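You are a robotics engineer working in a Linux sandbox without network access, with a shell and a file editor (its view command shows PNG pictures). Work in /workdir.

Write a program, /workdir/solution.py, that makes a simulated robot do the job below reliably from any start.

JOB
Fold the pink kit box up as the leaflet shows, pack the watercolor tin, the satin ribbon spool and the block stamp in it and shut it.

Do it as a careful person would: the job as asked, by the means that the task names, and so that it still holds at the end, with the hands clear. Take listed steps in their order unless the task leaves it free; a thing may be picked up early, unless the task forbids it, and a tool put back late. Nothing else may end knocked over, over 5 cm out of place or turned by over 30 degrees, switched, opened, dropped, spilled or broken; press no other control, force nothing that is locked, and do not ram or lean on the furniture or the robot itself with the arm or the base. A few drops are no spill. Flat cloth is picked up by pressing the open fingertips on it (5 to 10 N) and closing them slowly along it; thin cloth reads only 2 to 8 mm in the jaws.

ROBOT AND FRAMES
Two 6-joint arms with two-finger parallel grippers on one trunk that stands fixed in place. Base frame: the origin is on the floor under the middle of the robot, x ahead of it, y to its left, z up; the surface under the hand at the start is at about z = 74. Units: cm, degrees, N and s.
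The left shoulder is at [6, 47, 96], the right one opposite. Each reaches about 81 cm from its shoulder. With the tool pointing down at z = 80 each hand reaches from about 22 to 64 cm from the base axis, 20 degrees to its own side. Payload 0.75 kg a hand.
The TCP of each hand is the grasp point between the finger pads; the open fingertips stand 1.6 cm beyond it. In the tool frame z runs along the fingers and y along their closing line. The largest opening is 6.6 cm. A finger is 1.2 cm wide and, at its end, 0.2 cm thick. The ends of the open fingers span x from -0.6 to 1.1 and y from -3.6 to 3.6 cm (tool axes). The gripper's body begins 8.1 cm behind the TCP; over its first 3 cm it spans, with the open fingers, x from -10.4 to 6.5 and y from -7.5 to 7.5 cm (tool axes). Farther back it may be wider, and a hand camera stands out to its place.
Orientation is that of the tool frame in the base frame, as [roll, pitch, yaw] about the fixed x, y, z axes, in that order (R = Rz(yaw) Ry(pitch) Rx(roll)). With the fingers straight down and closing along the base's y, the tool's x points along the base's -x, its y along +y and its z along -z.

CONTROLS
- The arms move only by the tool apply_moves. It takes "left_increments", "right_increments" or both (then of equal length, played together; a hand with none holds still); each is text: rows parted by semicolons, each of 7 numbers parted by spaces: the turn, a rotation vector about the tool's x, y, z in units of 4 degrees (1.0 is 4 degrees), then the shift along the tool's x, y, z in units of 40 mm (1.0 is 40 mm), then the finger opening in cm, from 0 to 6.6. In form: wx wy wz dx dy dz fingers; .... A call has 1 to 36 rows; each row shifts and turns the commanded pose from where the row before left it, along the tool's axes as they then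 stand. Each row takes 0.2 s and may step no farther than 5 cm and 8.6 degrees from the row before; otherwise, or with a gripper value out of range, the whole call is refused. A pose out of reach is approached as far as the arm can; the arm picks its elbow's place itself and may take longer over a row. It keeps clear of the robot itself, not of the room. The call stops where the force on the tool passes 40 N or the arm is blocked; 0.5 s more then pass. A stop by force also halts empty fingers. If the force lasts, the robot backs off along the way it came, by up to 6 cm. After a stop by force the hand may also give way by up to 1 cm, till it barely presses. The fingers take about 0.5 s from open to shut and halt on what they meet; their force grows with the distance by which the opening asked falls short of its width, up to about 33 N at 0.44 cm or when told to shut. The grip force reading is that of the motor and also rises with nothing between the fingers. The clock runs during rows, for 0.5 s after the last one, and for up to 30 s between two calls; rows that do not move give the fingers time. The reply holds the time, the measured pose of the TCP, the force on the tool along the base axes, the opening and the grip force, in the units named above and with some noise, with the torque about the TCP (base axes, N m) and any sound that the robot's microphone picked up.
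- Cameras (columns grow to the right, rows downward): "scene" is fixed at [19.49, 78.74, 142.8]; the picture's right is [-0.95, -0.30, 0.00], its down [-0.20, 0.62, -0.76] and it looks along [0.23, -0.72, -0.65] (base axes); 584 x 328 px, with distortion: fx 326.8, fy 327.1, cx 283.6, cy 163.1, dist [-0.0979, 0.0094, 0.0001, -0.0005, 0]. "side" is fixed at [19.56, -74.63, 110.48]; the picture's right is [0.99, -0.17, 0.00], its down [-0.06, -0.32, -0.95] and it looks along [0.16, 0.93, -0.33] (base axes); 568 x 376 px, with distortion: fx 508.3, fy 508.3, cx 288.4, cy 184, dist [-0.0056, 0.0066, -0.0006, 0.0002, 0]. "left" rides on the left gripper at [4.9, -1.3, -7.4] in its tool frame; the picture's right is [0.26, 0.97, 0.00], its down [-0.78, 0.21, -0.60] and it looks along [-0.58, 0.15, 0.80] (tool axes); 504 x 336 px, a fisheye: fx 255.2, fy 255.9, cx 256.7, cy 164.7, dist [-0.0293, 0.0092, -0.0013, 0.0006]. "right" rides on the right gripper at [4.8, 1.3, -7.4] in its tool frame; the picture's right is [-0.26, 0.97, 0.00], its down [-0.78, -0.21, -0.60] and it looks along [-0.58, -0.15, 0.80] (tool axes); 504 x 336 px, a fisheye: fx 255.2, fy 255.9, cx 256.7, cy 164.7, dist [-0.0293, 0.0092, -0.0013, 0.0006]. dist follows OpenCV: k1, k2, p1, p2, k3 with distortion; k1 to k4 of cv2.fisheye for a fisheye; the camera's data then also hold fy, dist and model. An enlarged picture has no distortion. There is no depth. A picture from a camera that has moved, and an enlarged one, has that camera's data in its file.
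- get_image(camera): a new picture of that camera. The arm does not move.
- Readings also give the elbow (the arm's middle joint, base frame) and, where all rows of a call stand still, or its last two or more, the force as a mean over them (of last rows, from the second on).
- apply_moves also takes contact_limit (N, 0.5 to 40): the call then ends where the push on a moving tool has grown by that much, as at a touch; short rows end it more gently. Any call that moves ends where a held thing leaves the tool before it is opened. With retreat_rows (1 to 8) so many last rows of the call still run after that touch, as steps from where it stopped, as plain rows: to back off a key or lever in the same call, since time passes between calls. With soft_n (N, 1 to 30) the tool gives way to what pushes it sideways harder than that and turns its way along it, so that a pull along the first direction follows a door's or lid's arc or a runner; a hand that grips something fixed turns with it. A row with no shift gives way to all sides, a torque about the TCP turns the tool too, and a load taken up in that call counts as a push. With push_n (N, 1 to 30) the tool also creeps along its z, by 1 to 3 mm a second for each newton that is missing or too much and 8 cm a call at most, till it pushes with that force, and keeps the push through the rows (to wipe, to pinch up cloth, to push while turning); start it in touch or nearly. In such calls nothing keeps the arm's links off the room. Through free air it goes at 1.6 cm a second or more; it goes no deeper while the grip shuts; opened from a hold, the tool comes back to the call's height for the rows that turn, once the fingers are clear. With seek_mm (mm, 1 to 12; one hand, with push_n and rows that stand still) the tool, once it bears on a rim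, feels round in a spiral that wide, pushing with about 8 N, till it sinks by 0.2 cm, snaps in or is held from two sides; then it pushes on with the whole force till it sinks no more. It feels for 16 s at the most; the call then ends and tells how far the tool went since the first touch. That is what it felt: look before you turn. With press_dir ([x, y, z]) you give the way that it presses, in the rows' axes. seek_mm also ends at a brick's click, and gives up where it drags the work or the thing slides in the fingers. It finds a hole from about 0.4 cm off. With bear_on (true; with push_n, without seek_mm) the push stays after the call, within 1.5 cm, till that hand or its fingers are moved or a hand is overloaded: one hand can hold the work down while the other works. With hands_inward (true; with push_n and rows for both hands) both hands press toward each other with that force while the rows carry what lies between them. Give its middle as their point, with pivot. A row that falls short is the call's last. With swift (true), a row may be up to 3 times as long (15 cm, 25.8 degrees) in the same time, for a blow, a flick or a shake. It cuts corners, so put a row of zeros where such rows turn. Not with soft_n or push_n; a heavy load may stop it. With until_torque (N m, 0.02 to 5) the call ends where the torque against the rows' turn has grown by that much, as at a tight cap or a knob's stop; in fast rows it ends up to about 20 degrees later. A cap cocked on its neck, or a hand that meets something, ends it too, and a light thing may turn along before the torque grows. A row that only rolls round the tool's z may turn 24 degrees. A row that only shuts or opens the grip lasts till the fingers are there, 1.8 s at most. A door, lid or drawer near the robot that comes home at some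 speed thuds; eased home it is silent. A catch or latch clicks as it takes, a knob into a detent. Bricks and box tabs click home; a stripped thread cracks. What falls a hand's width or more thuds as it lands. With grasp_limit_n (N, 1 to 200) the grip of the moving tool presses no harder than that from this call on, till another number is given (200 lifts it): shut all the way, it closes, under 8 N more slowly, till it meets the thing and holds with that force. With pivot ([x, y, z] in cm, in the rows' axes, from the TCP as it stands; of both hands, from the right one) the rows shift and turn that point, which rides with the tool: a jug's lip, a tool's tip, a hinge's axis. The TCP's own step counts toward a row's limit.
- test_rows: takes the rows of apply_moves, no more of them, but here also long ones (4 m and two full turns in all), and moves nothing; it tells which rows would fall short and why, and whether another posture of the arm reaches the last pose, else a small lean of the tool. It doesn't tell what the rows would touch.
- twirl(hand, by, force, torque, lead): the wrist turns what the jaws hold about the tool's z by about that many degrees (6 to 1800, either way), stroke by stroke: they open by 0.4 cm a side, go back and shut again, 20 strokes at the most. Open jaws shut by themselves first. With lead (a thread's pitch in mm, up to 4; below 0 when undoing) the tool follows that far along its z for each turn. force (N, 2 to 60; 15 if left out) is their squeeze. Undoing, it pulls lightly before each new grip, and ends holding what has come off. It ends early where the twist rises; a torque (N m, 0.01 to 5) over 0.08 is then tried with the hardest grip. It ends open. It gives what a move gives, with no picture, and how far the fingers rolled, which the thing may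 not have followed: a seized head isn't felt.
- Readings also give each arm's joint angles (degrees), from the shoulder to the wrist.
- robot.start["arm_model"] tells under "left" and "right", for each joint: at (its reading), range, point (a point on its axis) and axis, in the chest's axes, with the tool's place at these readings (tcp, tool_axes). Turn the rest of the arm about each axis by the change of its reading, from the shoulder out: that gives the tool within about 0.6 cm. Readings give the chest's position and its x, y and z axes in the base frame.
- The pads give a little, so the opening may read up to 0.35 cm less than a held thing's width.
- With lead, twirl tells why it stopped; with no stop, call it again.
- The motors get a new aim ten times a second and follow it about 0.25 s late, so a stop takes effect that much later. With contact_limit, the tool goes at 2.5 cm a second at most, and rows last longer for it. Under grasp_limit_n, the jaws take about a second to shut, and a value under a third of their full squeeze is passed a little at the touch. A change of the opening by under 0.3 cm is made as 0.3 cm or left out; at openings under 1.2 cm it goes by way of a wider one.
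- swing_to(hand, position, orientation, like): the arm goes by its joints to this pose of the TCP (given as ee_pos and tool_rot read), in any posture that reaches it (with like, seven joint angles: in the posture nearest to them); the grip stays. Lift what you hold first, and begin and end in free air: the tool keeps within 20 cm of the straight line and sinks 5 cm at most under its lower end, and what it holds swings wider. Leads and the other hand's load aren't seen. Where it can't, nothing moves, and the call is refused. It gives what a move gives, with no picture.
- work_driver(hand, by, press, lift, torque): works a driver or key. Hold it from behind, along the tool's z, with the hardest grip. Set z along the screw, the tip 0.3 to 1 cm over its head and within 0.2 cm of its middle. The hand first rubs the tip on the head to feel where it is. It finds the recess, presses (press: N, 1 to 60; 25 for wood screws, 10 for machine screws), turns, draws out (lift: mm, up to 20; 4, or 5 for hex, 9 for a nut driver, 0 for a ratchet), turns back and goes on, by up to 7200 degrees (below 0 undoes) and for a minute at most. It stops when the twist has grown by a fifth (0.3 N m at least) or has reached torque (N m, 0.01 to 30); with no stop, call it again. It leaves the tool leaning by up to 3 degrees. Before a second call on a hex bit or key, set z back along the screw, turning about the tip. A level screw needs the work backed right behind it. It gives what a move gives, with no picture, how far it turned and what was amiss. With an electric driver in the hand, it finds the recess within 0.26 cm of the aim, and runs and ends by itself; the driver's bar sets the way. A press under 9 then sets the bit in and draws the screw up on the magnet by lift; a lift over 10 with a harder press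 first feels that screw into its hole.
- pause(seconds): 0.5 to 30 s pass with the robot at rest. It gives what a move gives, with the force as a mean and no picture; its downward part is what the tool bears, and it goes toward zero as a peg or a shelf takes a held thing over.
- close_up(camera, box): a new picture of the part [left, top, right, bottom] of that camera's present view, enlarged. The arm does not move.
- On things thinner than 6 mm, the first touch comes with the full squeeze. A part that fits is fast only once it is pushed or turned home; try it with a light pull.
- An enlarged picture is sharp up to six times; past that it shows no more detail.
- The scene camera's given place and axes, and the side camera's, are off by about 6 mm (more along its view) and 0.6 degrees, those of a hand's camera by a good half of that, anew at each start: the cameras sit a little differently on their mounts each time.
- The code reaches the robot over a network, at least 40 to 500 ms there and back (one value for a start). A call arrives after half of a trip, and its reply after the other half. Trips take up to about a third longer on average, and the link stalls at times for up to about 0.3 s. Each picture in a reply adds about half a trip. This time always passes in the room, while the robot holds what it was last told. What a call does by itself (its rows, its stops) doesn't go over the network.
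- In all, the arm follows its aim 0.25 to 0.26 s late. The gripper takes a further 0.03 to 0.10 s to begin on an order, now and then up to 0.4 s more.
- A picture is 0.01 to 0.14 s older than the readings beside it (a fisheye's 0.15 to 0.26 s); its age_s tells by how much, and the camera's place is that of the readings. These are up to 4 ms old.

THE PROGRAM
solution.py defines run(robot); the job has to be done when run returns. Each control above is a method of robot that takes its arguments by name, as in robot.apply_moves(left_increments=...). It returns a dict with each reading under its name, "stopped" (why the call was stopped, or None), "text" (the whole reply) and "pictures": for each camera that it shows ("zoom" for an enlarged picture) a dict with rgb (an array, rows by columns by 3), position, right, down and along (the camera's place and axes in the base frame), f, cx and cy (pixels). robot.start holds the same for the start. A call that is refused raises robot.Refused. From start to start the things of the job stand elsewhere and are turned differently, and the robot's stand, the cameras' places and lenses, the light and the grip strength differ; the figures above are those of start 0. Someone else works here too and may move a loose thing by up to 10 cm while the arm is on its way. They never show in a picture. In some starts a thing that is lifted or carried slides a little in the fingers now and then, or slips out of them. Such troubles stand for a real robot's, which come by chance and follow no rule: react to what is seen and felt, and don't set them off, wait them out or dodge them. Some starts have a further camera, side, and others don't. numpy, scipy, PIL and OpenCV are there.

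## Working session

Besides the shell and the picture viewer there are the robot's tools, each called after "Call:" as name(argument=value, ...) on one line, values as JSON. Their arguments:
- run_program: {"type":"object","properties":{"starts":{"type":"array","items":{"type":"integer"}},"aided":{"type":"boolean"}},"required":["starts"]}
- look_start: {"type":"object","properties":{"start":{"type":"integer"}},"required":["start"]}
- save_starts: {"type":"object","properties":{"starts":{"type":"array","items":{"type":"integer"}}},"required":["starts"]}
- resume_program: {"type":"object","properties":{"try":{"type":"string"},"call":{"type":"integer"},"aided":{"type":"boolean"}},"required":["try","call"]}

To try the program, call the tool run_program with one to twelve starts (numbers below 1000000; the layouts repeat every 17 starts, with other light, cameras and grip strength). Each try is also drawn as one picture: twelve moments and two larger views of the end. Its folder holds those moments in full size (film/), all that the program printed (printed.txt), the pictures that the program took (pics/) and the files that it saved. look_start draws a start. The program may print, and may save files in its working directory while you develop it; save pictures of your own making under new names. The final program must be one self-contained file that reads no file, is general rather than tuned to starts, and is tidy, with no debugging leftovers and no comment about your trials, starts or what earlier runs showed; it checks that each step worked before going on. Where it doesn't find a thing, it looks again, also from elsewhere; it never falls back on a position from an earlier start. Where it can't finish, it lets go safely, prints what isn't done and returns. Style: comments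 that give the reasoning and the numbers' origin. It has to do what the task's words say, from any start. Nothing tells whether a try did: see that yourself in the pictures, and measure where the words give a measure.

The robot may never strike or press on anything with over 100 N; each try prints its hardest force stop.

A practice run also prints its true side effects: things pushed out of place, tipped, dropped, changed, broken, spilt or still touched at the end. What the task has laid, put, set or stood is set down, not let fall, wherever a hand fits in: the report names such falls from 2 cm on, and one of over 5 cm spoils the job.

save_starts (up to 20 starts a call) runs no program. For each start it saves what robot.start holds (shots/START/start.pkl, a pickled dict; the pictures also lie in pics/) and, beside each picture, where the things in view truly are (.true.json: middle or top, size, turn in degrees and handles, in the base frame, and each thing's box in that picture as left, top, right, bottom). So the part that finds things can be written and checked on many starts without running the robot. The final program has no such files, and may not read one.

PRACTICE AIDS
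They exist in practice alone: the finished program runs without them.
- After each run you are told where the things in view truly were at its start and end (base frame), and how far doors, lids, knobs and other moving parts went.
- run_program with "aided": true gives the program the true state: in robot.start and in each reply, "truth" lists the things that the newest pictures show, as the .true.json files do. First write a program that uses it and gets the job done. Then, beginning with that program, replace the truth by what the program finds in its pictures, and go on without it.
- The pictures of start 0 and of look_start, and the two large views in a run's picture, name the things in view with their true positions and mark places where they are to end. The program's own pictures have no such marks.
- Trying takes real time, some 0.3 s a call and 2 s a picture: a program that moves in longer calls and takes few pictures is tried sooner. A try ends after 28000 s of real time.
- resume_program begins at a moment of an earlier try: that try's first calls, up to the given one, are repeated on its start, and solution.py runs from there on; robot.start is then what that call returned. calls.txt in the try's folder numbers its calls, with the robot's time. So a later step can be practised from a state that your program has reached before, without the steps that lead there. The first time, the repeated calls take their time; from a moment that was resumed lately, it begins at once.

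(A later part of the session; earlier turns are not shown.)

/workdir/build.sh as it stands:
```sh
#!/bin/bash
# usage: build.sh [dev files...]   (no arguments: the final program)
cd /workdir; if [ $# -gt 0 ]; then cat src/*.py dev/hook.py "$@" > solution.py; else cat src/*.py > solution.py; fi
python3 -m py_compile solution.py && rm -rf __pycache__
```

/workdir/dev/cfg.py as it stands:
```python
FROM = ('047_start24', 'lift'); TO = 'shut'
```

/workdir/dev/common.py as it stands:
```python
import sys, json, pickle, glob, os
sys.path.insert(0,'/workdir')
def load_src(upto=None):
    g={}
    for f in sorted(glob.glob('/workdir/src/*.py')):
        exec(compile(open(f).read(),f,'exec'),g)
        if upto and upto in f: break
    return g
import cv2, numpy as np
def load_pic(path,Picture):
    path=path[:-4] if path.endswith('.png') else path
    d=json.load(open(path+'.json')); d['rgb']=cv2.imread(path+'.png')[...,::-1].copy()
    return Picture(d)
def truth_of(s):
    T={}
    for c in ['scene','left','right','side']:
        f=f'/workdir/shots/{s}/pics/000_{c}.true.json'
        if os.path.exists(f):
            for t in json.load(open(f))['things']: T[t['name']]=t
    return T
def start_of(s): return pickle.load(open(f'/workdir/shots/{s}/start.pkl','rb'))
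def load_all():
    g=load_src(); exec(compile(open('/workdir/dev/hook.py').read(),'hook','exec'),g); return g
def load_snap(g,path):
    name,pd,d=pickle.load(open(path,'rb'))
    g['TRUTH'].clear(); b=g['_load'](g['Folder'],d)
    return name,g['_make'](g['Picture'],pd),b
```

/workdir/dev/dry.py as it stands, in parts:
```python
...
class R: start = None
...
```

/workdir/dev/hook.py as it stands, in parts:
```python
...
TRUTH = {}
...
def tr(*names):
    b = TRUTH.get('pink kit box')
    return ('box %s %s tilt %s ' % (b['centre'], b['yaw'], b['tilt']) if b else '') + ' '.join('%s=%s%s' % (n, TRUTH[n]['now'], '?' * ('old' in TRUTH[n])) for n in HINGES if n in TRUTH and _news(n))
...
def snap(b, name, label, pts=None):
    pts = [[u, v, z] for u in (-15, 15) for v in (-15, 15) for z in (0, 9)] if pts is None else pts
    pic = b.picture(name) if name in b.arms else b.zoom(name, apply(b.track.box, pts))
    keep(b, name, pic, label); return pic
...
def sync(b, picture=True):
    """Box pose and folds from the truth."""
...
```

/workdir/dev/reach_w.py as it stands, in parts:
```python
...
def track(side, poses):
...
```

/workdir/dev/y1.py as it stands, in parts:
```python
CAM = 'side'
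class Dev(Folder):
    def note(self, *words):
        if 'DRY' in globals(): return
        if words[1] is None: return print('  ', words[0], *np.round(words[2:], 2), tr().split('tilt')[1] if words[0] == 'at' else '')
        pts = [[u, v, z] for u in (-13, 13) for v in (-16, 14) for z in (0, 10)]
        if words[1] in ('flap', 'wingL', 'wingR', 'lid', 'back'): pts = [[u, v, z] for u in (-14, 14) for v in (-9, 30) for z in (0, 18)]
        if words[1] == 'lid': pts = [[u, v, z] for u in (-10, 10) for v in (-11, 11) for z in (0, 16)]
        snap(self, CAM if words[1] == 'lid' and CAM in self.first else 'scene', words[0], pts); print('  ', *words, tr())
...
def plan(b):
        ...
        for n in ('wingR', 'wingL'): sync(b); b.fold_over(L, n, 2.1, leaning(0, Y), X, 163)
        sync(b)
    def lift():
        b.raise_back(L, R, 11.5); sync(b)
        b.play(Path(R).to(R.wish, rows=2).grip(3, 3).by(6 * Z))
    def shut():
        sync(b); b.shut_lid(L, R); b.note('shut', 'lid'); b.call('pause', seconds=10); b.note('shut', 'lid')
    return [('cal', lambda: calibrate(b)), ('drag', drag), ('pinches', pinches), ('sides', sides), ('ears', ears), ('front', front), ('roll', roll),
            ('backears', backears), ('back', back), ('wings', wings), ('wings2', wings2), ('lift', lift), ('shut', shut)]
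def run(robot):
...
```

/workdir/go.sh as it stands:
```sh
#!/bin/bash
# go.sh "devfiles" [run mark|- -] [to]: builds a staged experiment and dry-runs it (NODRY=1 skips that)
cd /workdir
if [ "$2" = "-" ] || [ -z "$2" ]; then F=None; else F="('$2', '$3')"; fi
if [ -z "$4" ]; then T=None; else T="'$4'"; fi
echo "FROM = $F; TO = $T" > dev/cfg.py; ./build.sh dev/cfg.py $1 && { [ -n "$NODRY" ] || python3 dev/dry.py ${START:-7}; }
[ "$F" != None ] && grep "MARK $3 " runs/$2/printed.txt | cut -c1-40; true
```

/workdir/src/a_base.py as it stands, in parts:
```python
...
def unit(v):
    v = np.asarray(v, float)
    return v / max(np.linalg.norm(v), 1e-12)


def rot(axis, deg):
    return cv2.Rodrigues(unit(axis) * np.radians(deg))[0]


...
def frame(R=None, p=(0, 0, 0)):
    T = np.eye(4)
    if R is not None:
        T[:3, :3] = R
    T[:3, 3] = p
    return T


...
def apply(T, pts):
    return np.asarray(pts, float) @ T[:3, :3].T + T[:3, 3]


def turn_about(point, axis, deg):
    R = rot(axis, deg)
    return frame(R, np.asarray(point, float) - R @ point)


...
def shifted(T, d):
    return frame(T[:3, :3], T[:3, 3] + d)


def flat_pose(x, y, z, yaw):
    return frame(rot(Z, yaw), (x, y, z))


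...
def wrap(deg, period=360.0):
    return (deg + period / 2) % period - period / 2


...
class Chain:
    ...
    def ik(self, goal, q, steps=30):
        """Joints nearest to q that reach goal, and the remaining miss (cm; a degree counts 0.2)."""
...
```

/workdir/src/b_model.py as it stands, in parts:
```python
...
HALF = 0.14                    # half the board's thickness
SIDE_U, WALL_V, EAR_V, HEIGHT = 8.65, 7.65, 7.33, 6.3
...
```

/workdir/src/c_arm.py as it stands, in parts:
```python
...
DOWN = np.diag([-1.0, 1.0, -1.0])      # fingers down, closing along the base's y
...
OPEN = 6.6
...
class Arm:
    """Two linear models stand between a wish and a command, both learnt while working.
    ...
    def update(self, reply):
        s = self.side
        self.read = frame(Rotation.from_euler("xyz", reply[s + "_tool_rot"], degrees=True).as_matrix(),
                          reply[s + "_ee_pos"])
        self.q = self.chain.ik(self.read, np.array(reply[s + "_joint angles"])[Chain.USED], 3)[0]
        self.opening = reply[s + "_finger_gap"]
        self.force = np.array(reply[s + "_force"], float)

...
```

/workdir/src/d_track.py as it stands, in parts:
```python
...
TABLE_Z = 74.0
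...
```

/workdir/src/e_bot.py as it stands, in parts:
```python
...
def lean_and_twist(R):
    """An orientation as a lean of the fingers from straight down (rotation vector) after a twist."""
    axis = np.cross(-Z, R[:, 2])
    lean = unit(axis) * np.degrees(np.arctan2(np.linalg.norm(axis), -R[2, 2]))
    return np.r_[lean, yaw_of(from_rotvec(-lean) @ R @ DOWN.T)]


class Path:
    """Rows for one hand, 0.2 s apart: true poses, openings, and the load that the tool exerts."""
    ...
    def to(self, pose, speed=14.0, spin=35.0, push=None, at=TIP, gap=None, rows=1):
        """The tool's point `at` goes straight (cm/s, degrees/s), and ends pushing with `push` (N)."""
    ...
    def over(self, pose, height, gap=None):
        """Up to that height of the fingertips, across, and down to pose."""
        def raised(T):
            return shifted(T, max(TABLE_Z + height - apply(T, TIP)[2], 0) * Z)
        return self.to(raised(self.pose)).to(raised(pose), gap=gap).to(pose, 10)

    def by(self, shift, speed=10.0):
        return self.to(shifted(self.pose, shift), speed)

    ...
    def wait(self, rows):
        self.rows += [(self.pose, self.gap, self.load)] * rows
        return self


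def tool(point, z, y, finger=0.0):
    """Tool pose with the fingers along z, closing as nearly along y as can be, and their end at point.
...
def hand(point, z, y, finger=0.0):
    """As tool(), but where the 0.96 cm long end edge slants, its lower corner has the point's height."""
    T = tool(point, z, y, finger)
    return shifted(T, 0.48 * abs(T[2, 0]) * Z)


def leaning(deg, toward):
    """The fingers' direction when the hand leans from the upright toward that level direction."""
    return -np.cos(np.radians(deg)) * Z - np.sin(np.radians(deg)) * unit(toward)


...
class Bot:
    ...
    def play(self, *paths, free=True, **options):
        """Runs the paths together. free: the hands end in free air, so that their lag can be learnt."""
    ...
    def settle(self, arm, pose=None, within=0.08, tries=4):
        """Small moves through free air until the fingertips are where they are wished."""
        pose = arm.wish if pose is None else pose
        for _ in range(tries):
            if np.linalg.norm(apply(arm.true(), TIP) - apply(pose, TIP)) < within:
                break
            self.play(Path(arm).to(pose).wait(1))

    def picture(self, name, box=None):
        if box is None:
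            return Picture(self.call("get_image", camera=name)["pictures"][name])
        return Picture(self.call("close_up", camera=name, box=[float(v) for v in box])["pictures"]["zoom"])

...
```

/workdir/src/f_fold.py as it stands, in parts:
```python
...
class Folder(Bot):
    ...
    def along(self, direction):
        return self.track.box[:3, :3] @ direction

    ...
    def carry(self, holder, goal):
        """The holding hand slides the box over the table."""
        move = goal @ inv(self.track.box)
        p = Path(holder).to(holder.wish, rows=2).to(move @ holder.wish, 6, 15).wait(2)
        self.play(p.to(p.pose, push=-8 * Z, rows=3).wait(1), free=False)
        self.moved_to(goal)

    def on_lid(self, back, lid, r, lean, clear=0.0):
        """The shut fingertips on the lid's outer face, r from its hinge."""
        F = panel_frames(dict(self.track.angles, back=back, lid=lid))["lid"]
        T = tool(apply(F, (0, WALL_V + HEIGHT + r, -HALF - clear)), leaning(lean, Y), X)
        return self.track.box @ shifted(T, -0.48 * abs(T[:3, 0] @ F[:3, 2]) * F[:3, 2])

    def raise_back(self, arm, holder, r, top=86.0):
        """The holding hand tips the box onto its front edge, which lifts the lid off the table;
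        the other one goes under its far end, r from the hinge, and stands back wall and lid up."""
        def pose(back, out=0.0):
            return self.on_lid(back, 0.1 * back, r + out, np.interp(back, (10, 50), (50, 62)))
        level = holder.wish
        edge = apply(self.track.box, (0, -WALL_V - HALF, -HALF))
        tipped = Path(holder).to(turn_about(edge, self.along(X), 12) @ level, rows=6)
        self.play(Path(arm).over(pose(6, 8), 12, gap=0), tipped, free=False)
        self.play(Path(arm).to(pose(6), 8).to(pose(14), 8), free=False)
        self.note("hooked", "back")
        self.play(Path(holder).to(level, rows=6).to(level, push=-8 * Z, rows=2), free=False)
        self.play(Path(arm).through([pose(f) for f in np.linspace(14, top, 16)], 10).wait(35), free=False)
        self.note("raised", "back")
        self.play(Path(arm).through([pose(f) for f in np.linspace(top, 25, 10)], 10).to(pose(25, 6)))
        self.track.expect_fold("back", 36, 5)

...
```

View /workdir/pics/leaf.png

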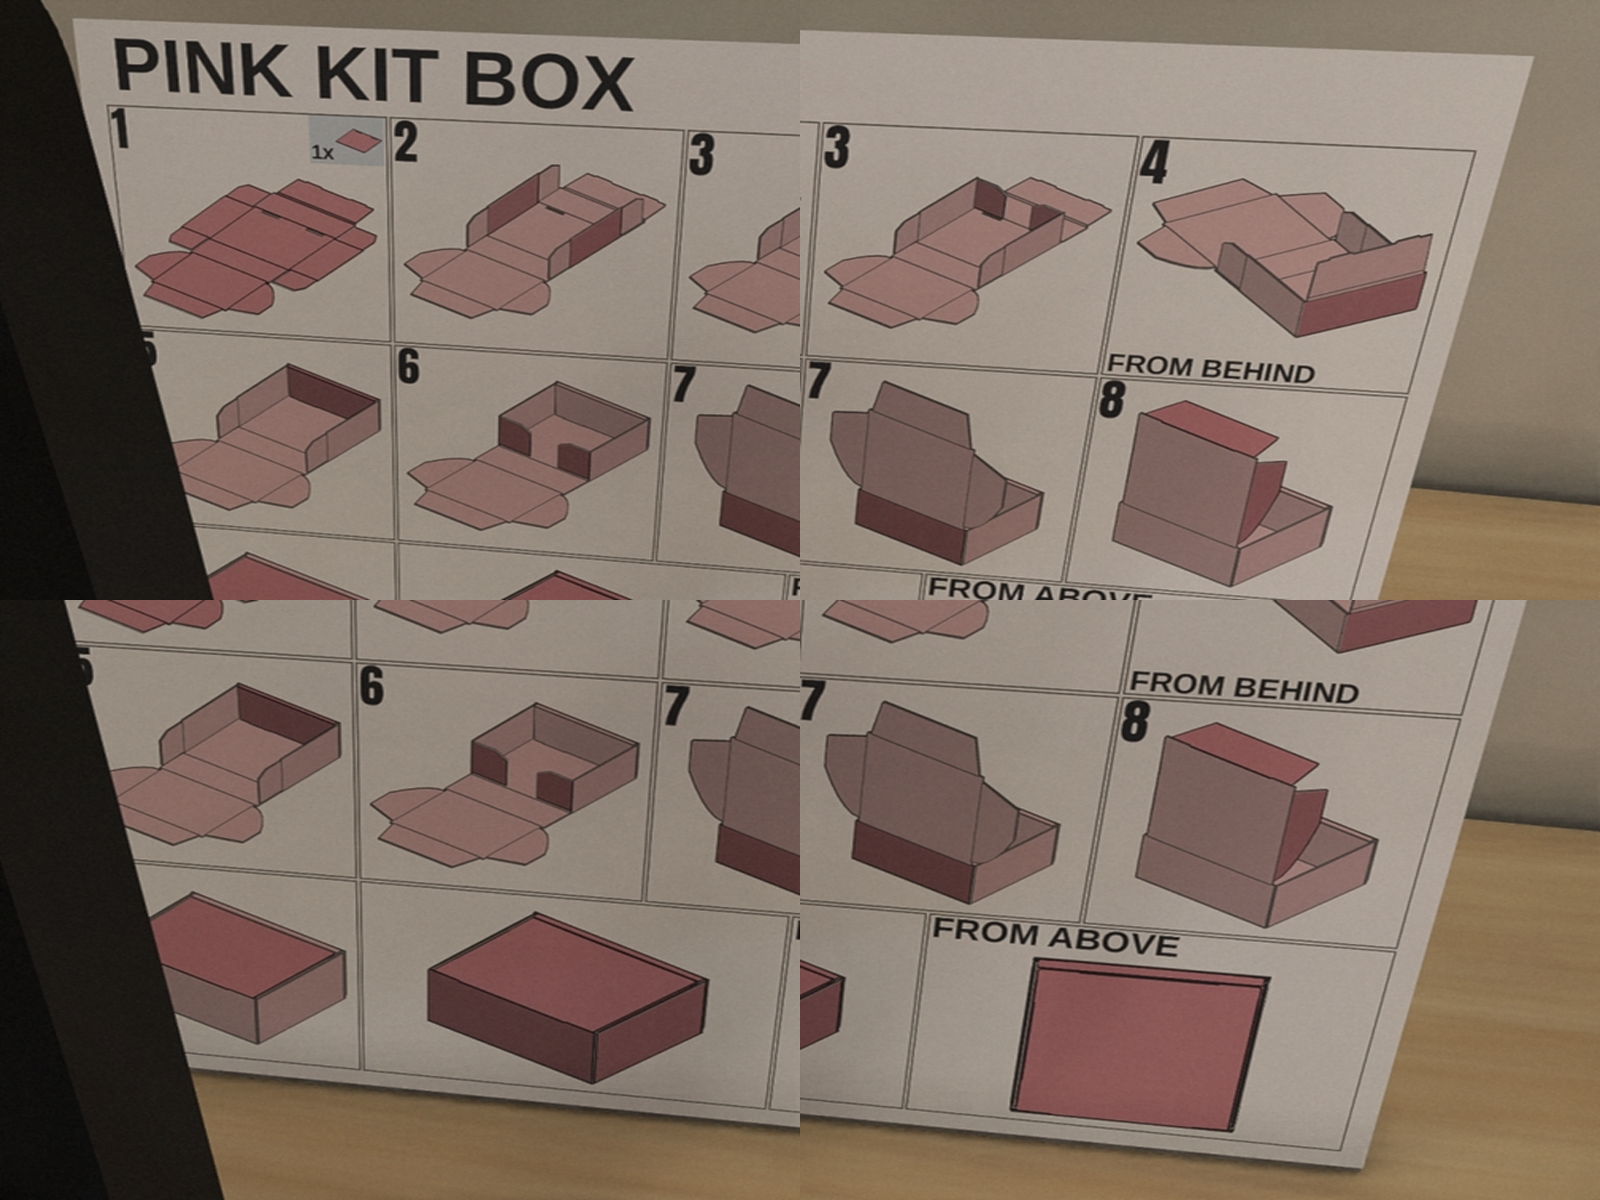

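View /workdir/pics/m.png

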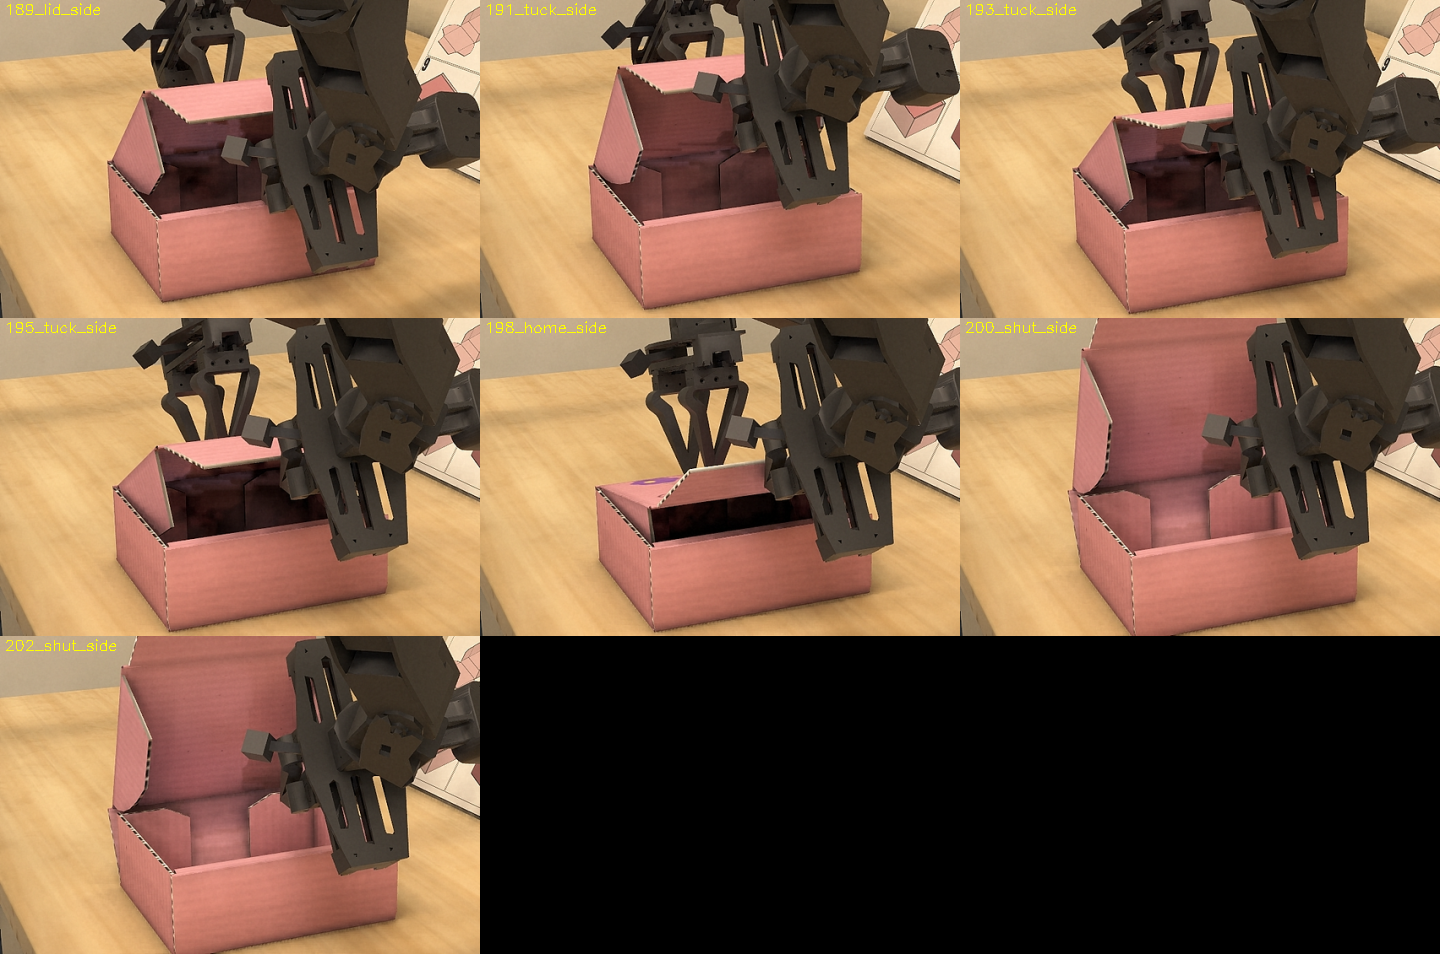

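```bash
cd /workdir && cat > dev/lay.py <<'E'
from common import *
for s in range(17):
    T=truth_of(s); st=start_of(s)
    o=[]
    for n,t in T.items():
        if n.startswith('pink kit box '): continue
        o.append('%s %s %s'%(n.split()[-1][:6],t.get('centre',t.get('top'))[:2],t.get('yaw')))
    print(s,'; '.join(o), 'side' in st['pictures'], np.round(st['chest position'],1))
T=truth_of(7)
for n,t in T.items():
    if not n.startswith('pink kit box '): print(t)
E
cd dev && python3 lay.py; cat body.py; cat plan_view.py
```

```text
0 box [34.3, 12.3] 0.0; tin [30.4, -16.0] 59.0; spool [50.9, -9.7] -133.0; stamp [52.4, -24.3] -85.0 True [ 0. -0. 96.]
1 box [37.3, 11.4] -25.0; tin [34.4, -20.7] 73.0; spool [57.6, -26.6] 1.0; stamp [44.9, -19.6] 173.0 True [-0. -0. 96.]
2 box [40.9, 20.8] 12.0; tin [52.5, -16.2] -168.0; spool [45.8, -6.5] 116.0; stamp [63.5, 11.0] -95.0 True [-0. -0. 96.]
3 box [39.8, 20.7] -6.0; tin [38.8, -8.5] 122.0; spool [57.6, -9.4] -13.0; stamp [33.0, -29.0] 132.0 True [-0. -0. 96.]
4 box [40.0, 17.1] -1.0; tin [35.5, -28.4] -122.0; spool [40.8, -12.3] 35.0; stamp [59.0, -21.4] 18.0 True [ 0.  0. 96.]
5 box [38.0, 11.0] 1.0; tin [38.4, -21.9] 172.0; spool [53.6, -11.0] -19.0; stamp [56.0, -22.8] -151.0 True [ 0. -0. 96.]
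6 box [44.5, 13.3] 38.0; tin [35.5, -18.0] 17.0; spool [49.9, -14.1] -163.0; stamp [47.7, -23.1] 162.0 True [ 0.  0. 96.]
7 box [41.5, 5.9] 18.0; tin [62.1, -23.8] 171.0; spool [41.2, -23.2] 93.0; stamp [38.3, -32.3] -90.0 True [-0. -0. 96.]
8 box [44.2, 10.5] -7.0; tin [56.1, -33.9] -48.0; spool [58.5, -19.9] -115.0; stamp [41.5, -21.3] 42.0 True [ 0.  0. 96.]
9 box [38.5, 2.1] -38.0; tin [35.9, -26.5] -33.0; spool [51.9, -19.0] -34.0; stamp [49.0, -33.3] 159.0 True [ 0.  0. 96.]
10 box [41.7, 11.7] -2.0; tin [53.8, -24.9] -170.0; spool [57.9, -10.7] 66.0; stamp [38.1, -21.1] -156.0 True [-0.  0. 96.]
11 box [42.3, 11.1] -6.0; tin [38.5, -15.5] 76.0; spool [64.0, -24.2] -63.0; stamp [53.9, -21.3] 105.0 True [ 0. -0. 96.]
12 box [39.3, 3.6] 22.0; tin [32.8, -27.0] -84.0; spool [48.8, -31.2] -88.0; stamp [56.1, -22.3] -140.0 True [-0. -0. 96.]
13 box [44.8, 33.3] 11.0; tin [46.3, 6.8] -20.0; spool [40.3, -7.1] 91.0; stamp [64.2, 12.4] -129.0 True [ 0.  0. 96.]
14 box [45.7, 19.5] 28.0; tin [50.4, -6.1] 8.0; spool [57.2, -21.7] 5.0; stamp [42.4, -22.1] -166.0 True [ 0. -0. 96.]
15 box [46.7, 5.1] -16.0; tin [39.5, -32.2] -132.0; spool [33.2, -20.2] 98.0; stamp [57.4, -24.3] 31.0 True [-0.  0. 96.]
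16 box [42.6, 11.2] 21.0; tin [67.1, -13.6] -52.0; spool [62.8, -27.3] -5.0; stamp [51.7, -21.3] 140.0 True [ 0.  0. 96.]
{'name': 'pink kit box', 'centre': [41.5, 5.9, 74.1], 'size': [17.3, 15.3, 0.3], 'yaw': 18.0, 'tilt': 0, 'foot_top_z': [74.0, 74.3], 'box': [213, 182, 299, 224]}
{'name': 'watercolor tin', 'centre': [62.1, -23.8, 74.8], 'size': [10.0, 4.5, 1.6], 'yaw': 171.0, 'tilt': 0, 'foot_top_z': [74.0, 75.6], 'box': [362, 226, 409, 246]}
{'name': 'satin ribbon spool', 'centre': [41.2, -23.2, 74.8], 'size': [5.2, 5.2, 1.6], 'yaw': 93.0, 'tilt': 0, 'foot_top_z': [74.0, 75.6], 'box': [293, 247, 316, 265]}
{'name': 'block stamp', 'centre': [38.3, -32.3, 74.8], 'size': [5.5, 3.6, 1.7], 'yaw': -90.0, 'tilt': 0, 'foot_top_z': [74.0, 75.7], 'box': [299, 270, 326, 294]}
"""Point model of a hand and arm for offline clearance checks."""
import numpy as np
def grid(lo, hi, step=1.0):
    ax = [np.linspace(a, b, max(2, int((b - a) / step) + 1)) for a, b in zip(lo, hi)]
    P = np.stack(np.meshgrid(*ax), -1).reshape(-1, 3)
    return P[((P == lo) | (P == hi)).any(1)]
BODY = np.vstack([grid((-3.3, -7.5, -11), (3.3, 7.5, -8.1)), grid((-10.4, -2.3, -12.5), (-3, 2.3, -8.1)), grid((3, -2.6, -9), (6.5, 2.6, -6.2)), grid((-3.2, -3.2, -23), (3.2, 3.2, -11), 1.5)])
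def fingers(gap):
    out = []
    for s in (-1, 1):
        for d in np.linspace(0, 9.7, 12):
            e = min(d, 5.5)
            out += [(x, s * (gap / 2 + t), 1.6 - d) for x in (-0.15 - 0.36 * e, 0.33, 0.81 + 0.21 * e) for t in (0, 0.2 + 0.4 * e)]
    return np.array(out)
import sys; sys.path.insert(0,'/workdir/dev')
from common import *
g=load_src(); globals().update({k:v for k,v in g.items() if not k.startswith('__')})
tiles=[]
for s in range(17):
    st=start_of(s); T=truth_of(s)
    pic=Picture(st['pictures']['scene'])
    im,ok=pic.plan(frame(p=(0,0,74)),(10,-50),(90,70),0.33)
    im[~ok]=0; im=np.ascontiguousarray(im[::-1,:,::-1])
    def P(x,y): return (int((x-10)/0.33),im.shape[0]-int((y+50)/0.33))
    for x in range(20,90,10): cv2.line(im,P(x,-50),P(x,70),(255,255,255) if x!=30 else (0,255,255),1)
    for y in range(-40,70,20): cv2.line(im,P(10,y),P(14,y),(255,255,255) if y else (0,255,255),2)
    cv2.putText(im,str(s),(4,16),0,0.6,(0,255,0),2)
    tiles.append(im)
    b=T['pink kit box']; print(s,b['centre'][:2],b['yaw'],'|',' '.join('%s(%.0f,%.0f)'%(n.split()[-1],*T[n]['centre'][:2]) for n in ('watercolor tin','satin ribbon spool','block stamp','box leaflet') if n in T), T.get('box leaflet',{}).get('yaw'),T.get('box leaflet',{}).get('size'))
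tiles.append(tiles[0]*0)
cv2.imwrite('pics/m.png',np.vstack([np.hstack(tiles[i:i+6]) for i in (0,6,12)]))
```

```bash
cd /workdir && python3 dev/plan_view.py >/dev/null
```

```text
(no output)
```

View /workdir/pics/m.png

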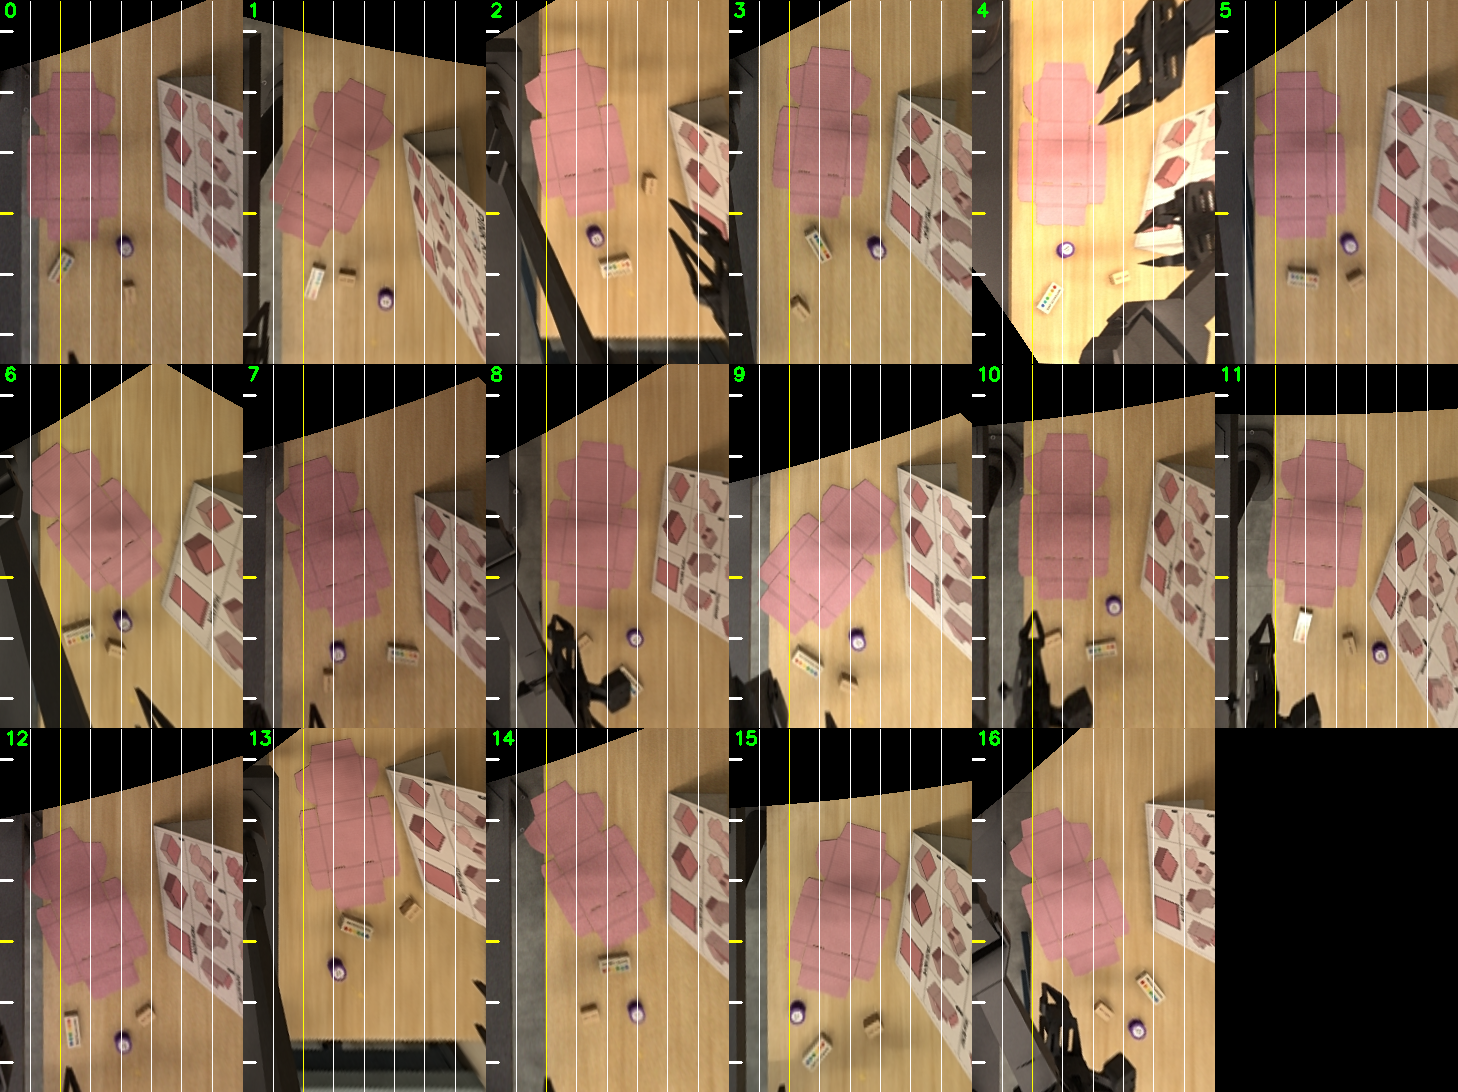

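```bash
cd /workdir && python3 - <<'E'
import sys; sys.path.insert(0,'dev')
from common import *
st=start_of(7); m=st['arm_model']['right']
print(m['range']); print(m['point'])
E
cat > src/g_pack.py <<'E'


# ---------------------------------------------------------------- packing

TIN, SPOOL, STAMP = "watercolor tin", "satin ribbon spool", "block stamp"
SIZE = {TIN: (10.0, 4.5, 1.6), SPOOL: (5.2, 5.2, 1.6), STAMP: (5.5, 3.6, 1.7)}
# Places on the box's floor (u, v), long sides along v, and the most that the hand may lean there.
# They leave room for the fingers' backs beside each thing, and for wings and flap along the walls.
PACKED = {SPOOL: (3.0, 3.1, 30), STAMP: (3.2, -2.7, 12), TIN: (-3.2, 0.2, 30)}


def grips(name):
    """Ways to hold a thing: lean, the way it leans, width in the jaws, tool pose in the thing's frame."""
    length, width, _ = SIZE[name]
    for turn in range(0, 360, {TIN: 180, SPOOL: 20, STAMP: 90}[name]):
        way, across = rot(Z, turn)[:, :2].T
        for lean in (4, 12, 20, 30, 40):
            for s in (-1, 1):
                end = 0.25 * Z - 0.7 * np.tan(np.radians(lean)) * way       # the pads' middle is on the thing's
                yield lean, turn, length if turn % 180 == 90 else width, hand(end, leaning(lean, way), s * across)


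class Packer(Folder):
    def strain(self, arm, pose):
        """A cost for the arm's posture at this pose; None where it is out of easy reach."""
        shoulder, wrist = arm.chain.points[1], apply(pose, (0, 0, -20))
        away = wrist - shoulder
        twist = wrap(lean_and_twist(pose[:3, :3])[3] - np.degrees(np.arctan2(away[1], away[0])))
        if np.linalg.norm(away) > 57.5 or abs(twist) > 165 or abs(lean_and_twist(pose[:3, :3])[3]) > 130:
            return None
        return max(np.linalg.norm(away) - 54, 0) + abs(twist) / 90 + 10 * max(-np.dot(pose[:3, 2], unit(away * (1, 1, 0))), 0)

    def pick(self, arm, name, grip, width):
        pose = self.things[name] @ grip
        self.play(Path(arm).over(shifted(pose, 4 * Z), 10, gap=min(width + 2.5, OPEN)).wait(1))
        self.settle(arm, shifted(pose, 2 * Z))
        self.play(Path(arm).to(pose, 4).wait(1))
        self.play(Path(arm).grip(0, 7), free=False, grasp_limit_n=14)
        self.play(Path(arm).by(2.5 * Z, 5).wait(1))
        self.note("picked", None, arm.opening)
        return abs(arm.opening - width + 0.15) < 0.45

    def put(self, arm, pose, width, height):
        self.play(Path(arm).over(shifted(pose, (height - 1) * Z), height).wait(1))
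        self.settle(arm)
        self.play(Path(arm).to(shifted(pose, 0.7 * Z), 6).to(shifted(pose, -0.05 * Z), 1.5).wait(1), free=False)
        self.note("put", None, arm.opening)
        self.play(Path(arm).grip(width + 0.7, 4).by(height * Z, 7), grasp_limit_n=200)

    def pack(self, arm, name):
        u, v, most = PACKED[name]
        options = []
        for lean, turn, width, grip in grips(name):
            goal = self.track.box @ flat_pose(u, v, HALF, -90 - turn)
            costs = [self.strain(arm, T @ grip) for T in (self.things[name], goal)]
            if lean <= most and width == SIZE[name][1] and None not in costs:
                options.append((sum(costs) + lean / 20, width, grip, goal))
        _, width, grip, goal = min(options, key=lambda o: o[0])
        self.pick(arm, name, grip, width)
        self.put(arm, goal @ grip, width, 8.5)
E
python3 - <<'E'
import re
s=open('/workdir/dev/y1.py').read()
s=s.replace('class Dev(Folder)','class Dev(Packer)')
s=s.replace("""        b.play(Path(R).to(R.wish, rows=2).grip(3, 3).by(6 * Z))
""","""        b.play(Path(L).by(10 * Z)); b.carry(R, flat_pose(40, -3, TABLE_Z + HALF, 0))
        b.play(Path(R).to(R.wish, rows=2).grip(3, 3).by(6 * Z)); sync(b)
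    def pack():
        for n in PACKED:
            if 'DRY' in globals(): b.things = {TIN: flat_pose(62.1, -23.8, 74, 171), SPOOL: flat_pose(41.2, -23.2, 74, 93), STAMP: flat_pose(38.3, -32.3, 74, -90)}
            else:
                b.picture('scene'); sync(b, False); b.things = {k: flat_pose(*TRUTH[k]['centre'][:2], 74, TRUTH[k]['yaw']) for k in SIZE}
            b.pack(R, n)
            if 'DRY' not in globals(): snap(b, 'right', 'packed'); print(n, TRUTH[n]['centre'], TRUTH[n]['yaw'], tr())
""")
s=s.replace("('lift', lift), ","('lift', lift), ('pack', pack), ")
open('/workdir/dev/y1.py','w').write(s)
E
./go.sh dev/y1.py 046_start24 wings2 pack
```

```text
[[-175.0, 175.0], [-104.0, 70.0], [0.0, 0.0], [2.0, 178.0], [-175.0, 175.0], [-105.0, 126.0], [-175.0, 175.0]]
[[6.0, -47.0, -4.81], [6.0, -47.0, 0.0], [6.0, -47.0, 0.0], [13.47, -44.07, 29.51], [31.99, -36.8, 27.44], [41.25, -33.17, 26.41], [41.11, -33.22, 15.93]]
  !! lift:1342/raise_back:1033 table 1.9 left row 5/8 q [   1.   36.  117.   70.   57. -146.]
  !! pick:1151/<lambda>:46 step -55.8 right row 0/1 q [ 36.  22. 128.  43.  -2. -40.]
  !! pack:1174/pick:1154 step -55.8 right row 2/4 q [ 36.  22. 128.  96.  -3. -94.]
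  XX pack:1175/put:1159 row 2 the right hand cannot reach [ 41.3 -20.9  84.1] [  36.   12.  127.  173.  -13. -170.]
dry trouble the right hand cannot reach [ 41.3 -20.9  84.1]
MARK wings2 call 174 t=473.9 box [41.0, 
```

```bash
cd /workdir && python3 - <<'E'
s=open('src/g_pack.py').read()
a=s.index('    def strain'); b=s.index('    def pick')
s=s[:a]+'''    def strain(self, arm, pose):
        """A cost for the arm's posture at this pose: stretched, near a joint's end, or with the
        wrist straight, where it would spin. Infinite where the pose is out of easy reach."""
        away = apply(pose, (0, 0, -20)) - arm.chain.points[1]
        twist, azimuth = lean_and_twist(pose[:3, :3])[3], np.degrees(np.arctan2(away[1], away[0]))
        if np.linalg.norm(away) > 58 or abs(twist) > 140:
            return np.inf
        seed = arm.chain.q0.copy()
        seed[[0, 1, 2, 3, 4, 5]] = abs(azimuth), 30, 80, 0, 60, np.clip(abs(azimuth) + twist * np.sign(-azimuth), -170, 170)
        q, miss = arm.chain.ik(pose, seed, 12)
        if miss > 0.1 or not (12 < q[4] < 115 and abs(q[3]) < 85 and abs(q[5]) < 160):
            return np.inf
        return max(45 - q[2], 0) / 10 + max(35 - q[4], 0) / 10 + abs(q[5]) / 90

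'''+s[b:]
s=s.replace("""            costs = [self.strain(arm, T @ grip) for T in (self.things[name], goal)]
            if lean <= most and width == SIZE[name][1] and None not in costs:
                options.append((sum(costs) + lean / 20, width, grip, goal))""","""            if lean <= most and width == SIZE[name][1]:
                cost = sum(self.strain(arm, T @ grip) for T in (self.things[name], goal))
                options.append((cost + lean / 15, width, grip, goal))""")
open('src/g_pack.py','w').write(s)
E
python3 - <<'E'
import sys; sys.path.insert(0,'/workdir/dev')
from common import *
g=load_src(); globals().update({k:v for k,v in g.items() if not k.startswith('__')})
st=start_of(7)
for side in ('left','right'):
    a=Arm(st,side); print(side,a.q, a.chain.axes[0], a.chain.axes[5])
    for tw in (-60,0,60):
        print(tw, np.round(a.chain.ik(frame(rot(Z,tw)@DOWN,(42,15 if side=='left' else -15,80)),a.q)[0]))
E
```

```text
left [6.28020000e+01 3.03957456e+01 5.02053379e+01 1.68381369e-02
 1.00531062e+02 6.24495543e+01] [ 0.  0. -1.] [ 0.00930003 -0.01750006  0.99980361]
-60 [ 42.  37.  85.  -0.  57. -18.]
0 [42. 37. 85.  0. 57. 42.]
60 [ 42.  37.  85.   0.  57. 102.]
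right [ 2.14556153e+01  4.02943052e+00  9.18907022e+01 -2.49683041e-03
  8.48889991e+01  2.13039992e+01] [0. 0. 1.] [-0.01330001 -0.0046     -0.99990097]
-60 [ 42.  37.  85.   0.  57. 102.]
0 [42. 37. 85.  0. 57. 42.]
60 [ 42.  37.  85.  -0.  57. -18.]
```

```bash
cd /workdir && python3 - <<'E'
s=open('src/g_pack.py').read()
a=s.index('        seed = arm.chain.q0'); b=s.index('        if miss > 0.1')
s=s[:a]+'''        s = arm.chain.axes[0, 2]
        q, miss = arm.chain.ik(pose, (s * azimuth, 30, 80, 0, 60, np.clip(s * (azimuth - twist), -170, 170)), 12)
'''+s[b:]
open('src/g_pack.py','w').write(s)
E
./go.sh dev/y1.py 046_start24 wings2 pack
```

```text
  !! lift:1346/raise_back:1033 table 1.9 left row 5/8 q [   1.   36.  117.   70.   57. -146.]
  !! pack:1179/put:1165 box 0.5 rim right row 8/10 q [ 54.  45.  79.   9.  44. -41.]
  !! pack:1179/put:1167 box 0.5 rim right row 0/11 q [ 54.  45.  79.   9.  44. -41.]
dry ok: 32 moves, 95 s
MARK wings2 call 174 t=473.9 box [41.0, 
```

```bash
cd /workdir && python3 - <<'E'
s=open('src/g_pack.py').read()
s=s.replace("""# Places on the box's floor (u, v), long sides along v, and the most that the hand may lean there.
""","""# Places on the box's floor (u, v), with the long sides along v.
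""").replace("{SPOOL: (3.0, 3.1, 30), STAMP: (3.2, -2.7, 12), TIN: (-3.2, 0.2, 30)}","{SPOOL: (3.0, 3.1), STAMP: (3.2, -2.7), TIN: (-3.2, 0.2)}")
s=s.replace("u, v, most = PACKED[name]","u, v = PACKED[name]")
s=s.replace("if lean <= most and width","if lean <= (12 if grip[2, 0] > 0 else 4) and width")
open('src/g_pack.py','w').write(s)
s=open('src/f_fold.py').read()
s=s.replace("T = tool(apply(F, (0, WALL_V + HEIGHT + r, -HALF - clear)), leaning(lean, Y), X)\n        return self.track.box @ shifted(T, -0.48 * abs(T[:3, 0] @ F[:3, 2]) * F[:3, 2])",
"T = tool(apply(F, (0, WALL_V + HEIGHT + r, -HALF - clear)), leaning(lean, Y), X)\n        return self.track.box @ shifted(T, -0.48 * abs(T[:3, 0] @ F[:3, 2]) * F[:3, 2])")
open('src/f_fold.py','w').write(s)
E
./go.sh dev/y1.py 046_start24 wings2 pack
```

```text
  !! lift:1346/raise_back:1033 table 1.9 left row 5/8 q [   1.   36.  117.   70.   57. -146.]
  !! pack:1178/pick:1154 elbow 28.8 right row 15/20 q [24. 61. 29. -4. 85. 34.]
  !! pack:1178/pick:1156 limit 3.5 right row 2/4 q [24. 67. 37. -4. 72. 35.]
  !! pack:1178/pick:1157 limit 3.5 right row 0/7 q [24. 67. 37. -4. 72. 35.]
dry ok: 32 moves, 98 s
MARK wings2 call 174 t=473.9 box [41.0, 
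```

```bash
cd /workdir && python3 - <<'E'
s=open('src/g_pack.py').read()
s=s.replace("not (12 < q[4] < 115 and","not (q[1] < 68 and 12 < q[4] < 115 and")
open('src/g_pack.py','w').write(s)
s=open('src/f_fold.py').read()
s=s.replace("""        tipped = Path(holder).to(turn_about(edge, self.along(X), 12) @ level, rows=6)
        self.play(Path(arm).over(pose(6, 8), 12, gap=0), tipped, free=False)
""","""        self.play(Path(arm).over(pose(7, 8), 12, gap=0))
        self.play(Path(holder).to(turn_about(edge, self.along(X), 12) @ level, rows=6), free=False)
""").replace("self.play(Path(arm).to(pose(6), 8).to(pose(14), 8), free=False)","self.play(Path(arm).to(pose(7), 8).to(pose(14), 8), free=False)")
open('src/f_fold.py','w').write(s)
E
./go.sh dev/y1.py 046_start24 wings2 pack
```

```text
  !! pack:1178/pick:1154 elbow 28.8 right row 15/20 q [24. 61. 29. -4. 85. 34.]
  !! pack:1178/pick:1156 limit 3.5 right row 2/4 q [24. 67. 37. -4. 72. 35.]
  !! pack:1178/pick:1157 limit 3.5 right row 0/7 q [24. 67. 37. -4. 72. 35.]
dry ok: 33 moves, 100 s
MARK wings2 call 174 t=473.9 box [41.0, 
```

Call:
resume_program(try="046_start24", call=174, aided=true)

```text
start 24: the program ran to its end; ended at 603 s after 65 calls; force stops 0; side effects: none; picture: runs/049_start24/film.png
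truly, at the start (base frame, cm): pink kit box middle [41.5, 5.9, 74.1], turned 18.0 degrees; watercolor tin middle [62.1, -23.8, 74.8], turned 171.0 degrees; pink kit box inside top [41.4, 6.0, 74.3], turned 18.0 degrees; satin ribbon spool middle [41.2, -23.2, 74.8], turned 92.0 degrees; block stamp middle [38.3, -32.3, 74.8], turned -90.0 degrees; pink kit box left side middle [30.2, 2.2, 74.1], turned to -0.0 degrees (shut 90.0, open 0.0); pink kit box left front ear middle [33.4, -7.6, 74.1], turned to -0.0 degrees (shut 90.0, open 0.0); pink kit box front wall middle [44.8, -4.4, 74.1], turned to -0.0 degrees (shut 90.0, open 0.0); pink kit box left back ear middle [27.1, 12.0, 74.1], turned to 0.0 degrees (shut 90.0, open 0.0); pink kit box wall top middle [45.9, -7.8, 74.1], turned to -0.0 degrees (shut 90.0, open 0.0); pink kit box back wall middle [38.1, 16.2, 74.1], turned to -0.0 degrees (shut 90.0, open 0.0); pink kit box inner wall middle [47.0, -11.0, 74.1], turned to -0.0 degrees (shut 90.0, open 0.0); pink kit box right side middle [52.7, 9.5, 74.1], turned to -0.0 degrees (shut 90.0, open 0.0); pink kit box right front ear middle [55.9, -0.3, 74.1], turned to -0.0 degrees (shut 90.0, open 0.0); pink kit box right back ear middle [49.5, 19.3, 74.1], turned to 0.0 degrees (shut 90.0, open 0.0); pink kit box left lid wing middle [24.8, 23.0, 74.1], turned to 0.0 degrees (shut 90.0, open 0.0)
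truly, at the end (base frame, cm): pink kit box middle [40.0, -2.8, 74.1], turned 0.0 degrees; watercolor tin middle [36.7, -2.6, 75.1], turned -90.0 degrees; pink kit box inside top [40.0, -2.7, 74.3], turned 0.0 degrees; satin ribbon spool middle [42.9, -0.1, 75.1], turned -31.0 degrees; block stamp middle [43.2, -5.5, 75.1], turned -90.0 degrees; pink kit box left side middle [31.3, -2.9, 77.3], turned to 89.9 degrees (shut 90.0, open 0.0); pink kit box wall top middle [40.0, -10.2, 80.5], turned to 82.0 degrees (shut 90.0, open 0.0); pink kit box left back ear middle [34.2, 4.6, 77.3], turned to 87.8 degrees (shut 90.0, open 0.0); pink kit box inner wall middle [40.0, -9.8, 77.4], turned to 97.2 degrees (shut 90.0, open 0.0); pink kit box left front ear middle [34.3, -10.2, 77.3], turned to 89.6 degrees (shut 90.0, open 0.0); pink kit box front wall middle [40.0, -10.5, 77.3], turned to 89.6 degrees (shut 90.0, open 0.0); pink kit box back wall middle [39.9, 7.3, 76.1], turned to 37.7 degrees (shut 90.0, open 0.0); pink kit box right back ear middle [45.6, 4.7, 77.3], turned to 86.9 degrees (shut 90.0, open 0.0); pink kit box right side middle [48.6, -2.8, 77.3], turned to 90.1 degrees (shut 90.0, open 0.0); pink kit box lid flap middle [39.8, 20.9, 89.4], turned to 56.8 degrees (shut 90.0, open 0.0); pink kit box left lid wing middle [32.0, 14.3, 84.5], turned to 98.4 degrees (shut 90.0, open 0.0)
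truly, parts that move: pink kit box left side turns from 90 (shut) to 0 (open) degrees: -0 at the start, -0 to 90.4 on the way, 89.9 at the end; pink kit box left front ear turns from 90 (shut) to 0 (open) degrees: -0 at the start, -0 to 89.6 on the way, 89.6 at the end; pink kit box front wall turns from 90 (shut) to 0 (open) degrees: -0 at the start, -0 to 90 on the way, 89.6 at the end; pink kit box left back ear turns from 90 (shut) to 0 (open) degrees: 0 at the start, 0 to 87.9 on the way, 87.8 at the end; pink kit box wall top turns from 90 (shut) to 0 (open) degrees: -0 at the start, -0 to 82.4 on the way, 82 at the end; pink kit box back wall turns from 90 (shut) to 0 (open) degrees: -0 at the start, -0 to 86.5 on the way, 37.7 at the end; pink kit box inner wall turns from 90 (shut) to 0 (open) degrees: -0 at the start, -0 to 98 on the way, 97.2 at the end; pink kit box right side turns from 90 (shut) to 0 (open) degrees: -0 at the start, -0 to 90.2 on the way, 90.1 at the end
   hooked back box [41.1, 4.4, 75.7] 0.0 tilt 11 sideL=90.4 frontearL=89.6 backearL=87.9? sideR=90.2 frontearR=89.6? backearR=87.0 front=89.7 rim=82.4 inner=98.0 wingL=98.5 wingR=101.7 flap=56.9
   raised back box [41.2, 4.5, 74.2] -1.0 tilt 0 back=86.5 lid=7.4
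MARK lift call 188 t=511.1 box [39.9, -2.7, 74.1] 0.0 tilt 0 inner=97.2 back=38.3 lid=0.1
   picked 5.07 
   put 5.07 
satin ribbon spool [43.0, -0.1, 75.1] -30.0 box [40.1, -2.8, 74.1] 1.0 tilt 0 
   picked 3.54 
   put 3.54 
block stamp [43.3, -5.5, 75.1] -90.0 box [40.1, -2.8, 74.1] 1.0 tilt 0 
   picked 4.44 
   put 4.44 
watercolor tin [36.7, -2.6, 75.1] -90.0 box [40.0, -2.8, 74.1] 0.0 tilt 0 
MARK pack call 239 t=602.9 box [40.0, -2.8, 74.1] 0.0 tilt 0
```

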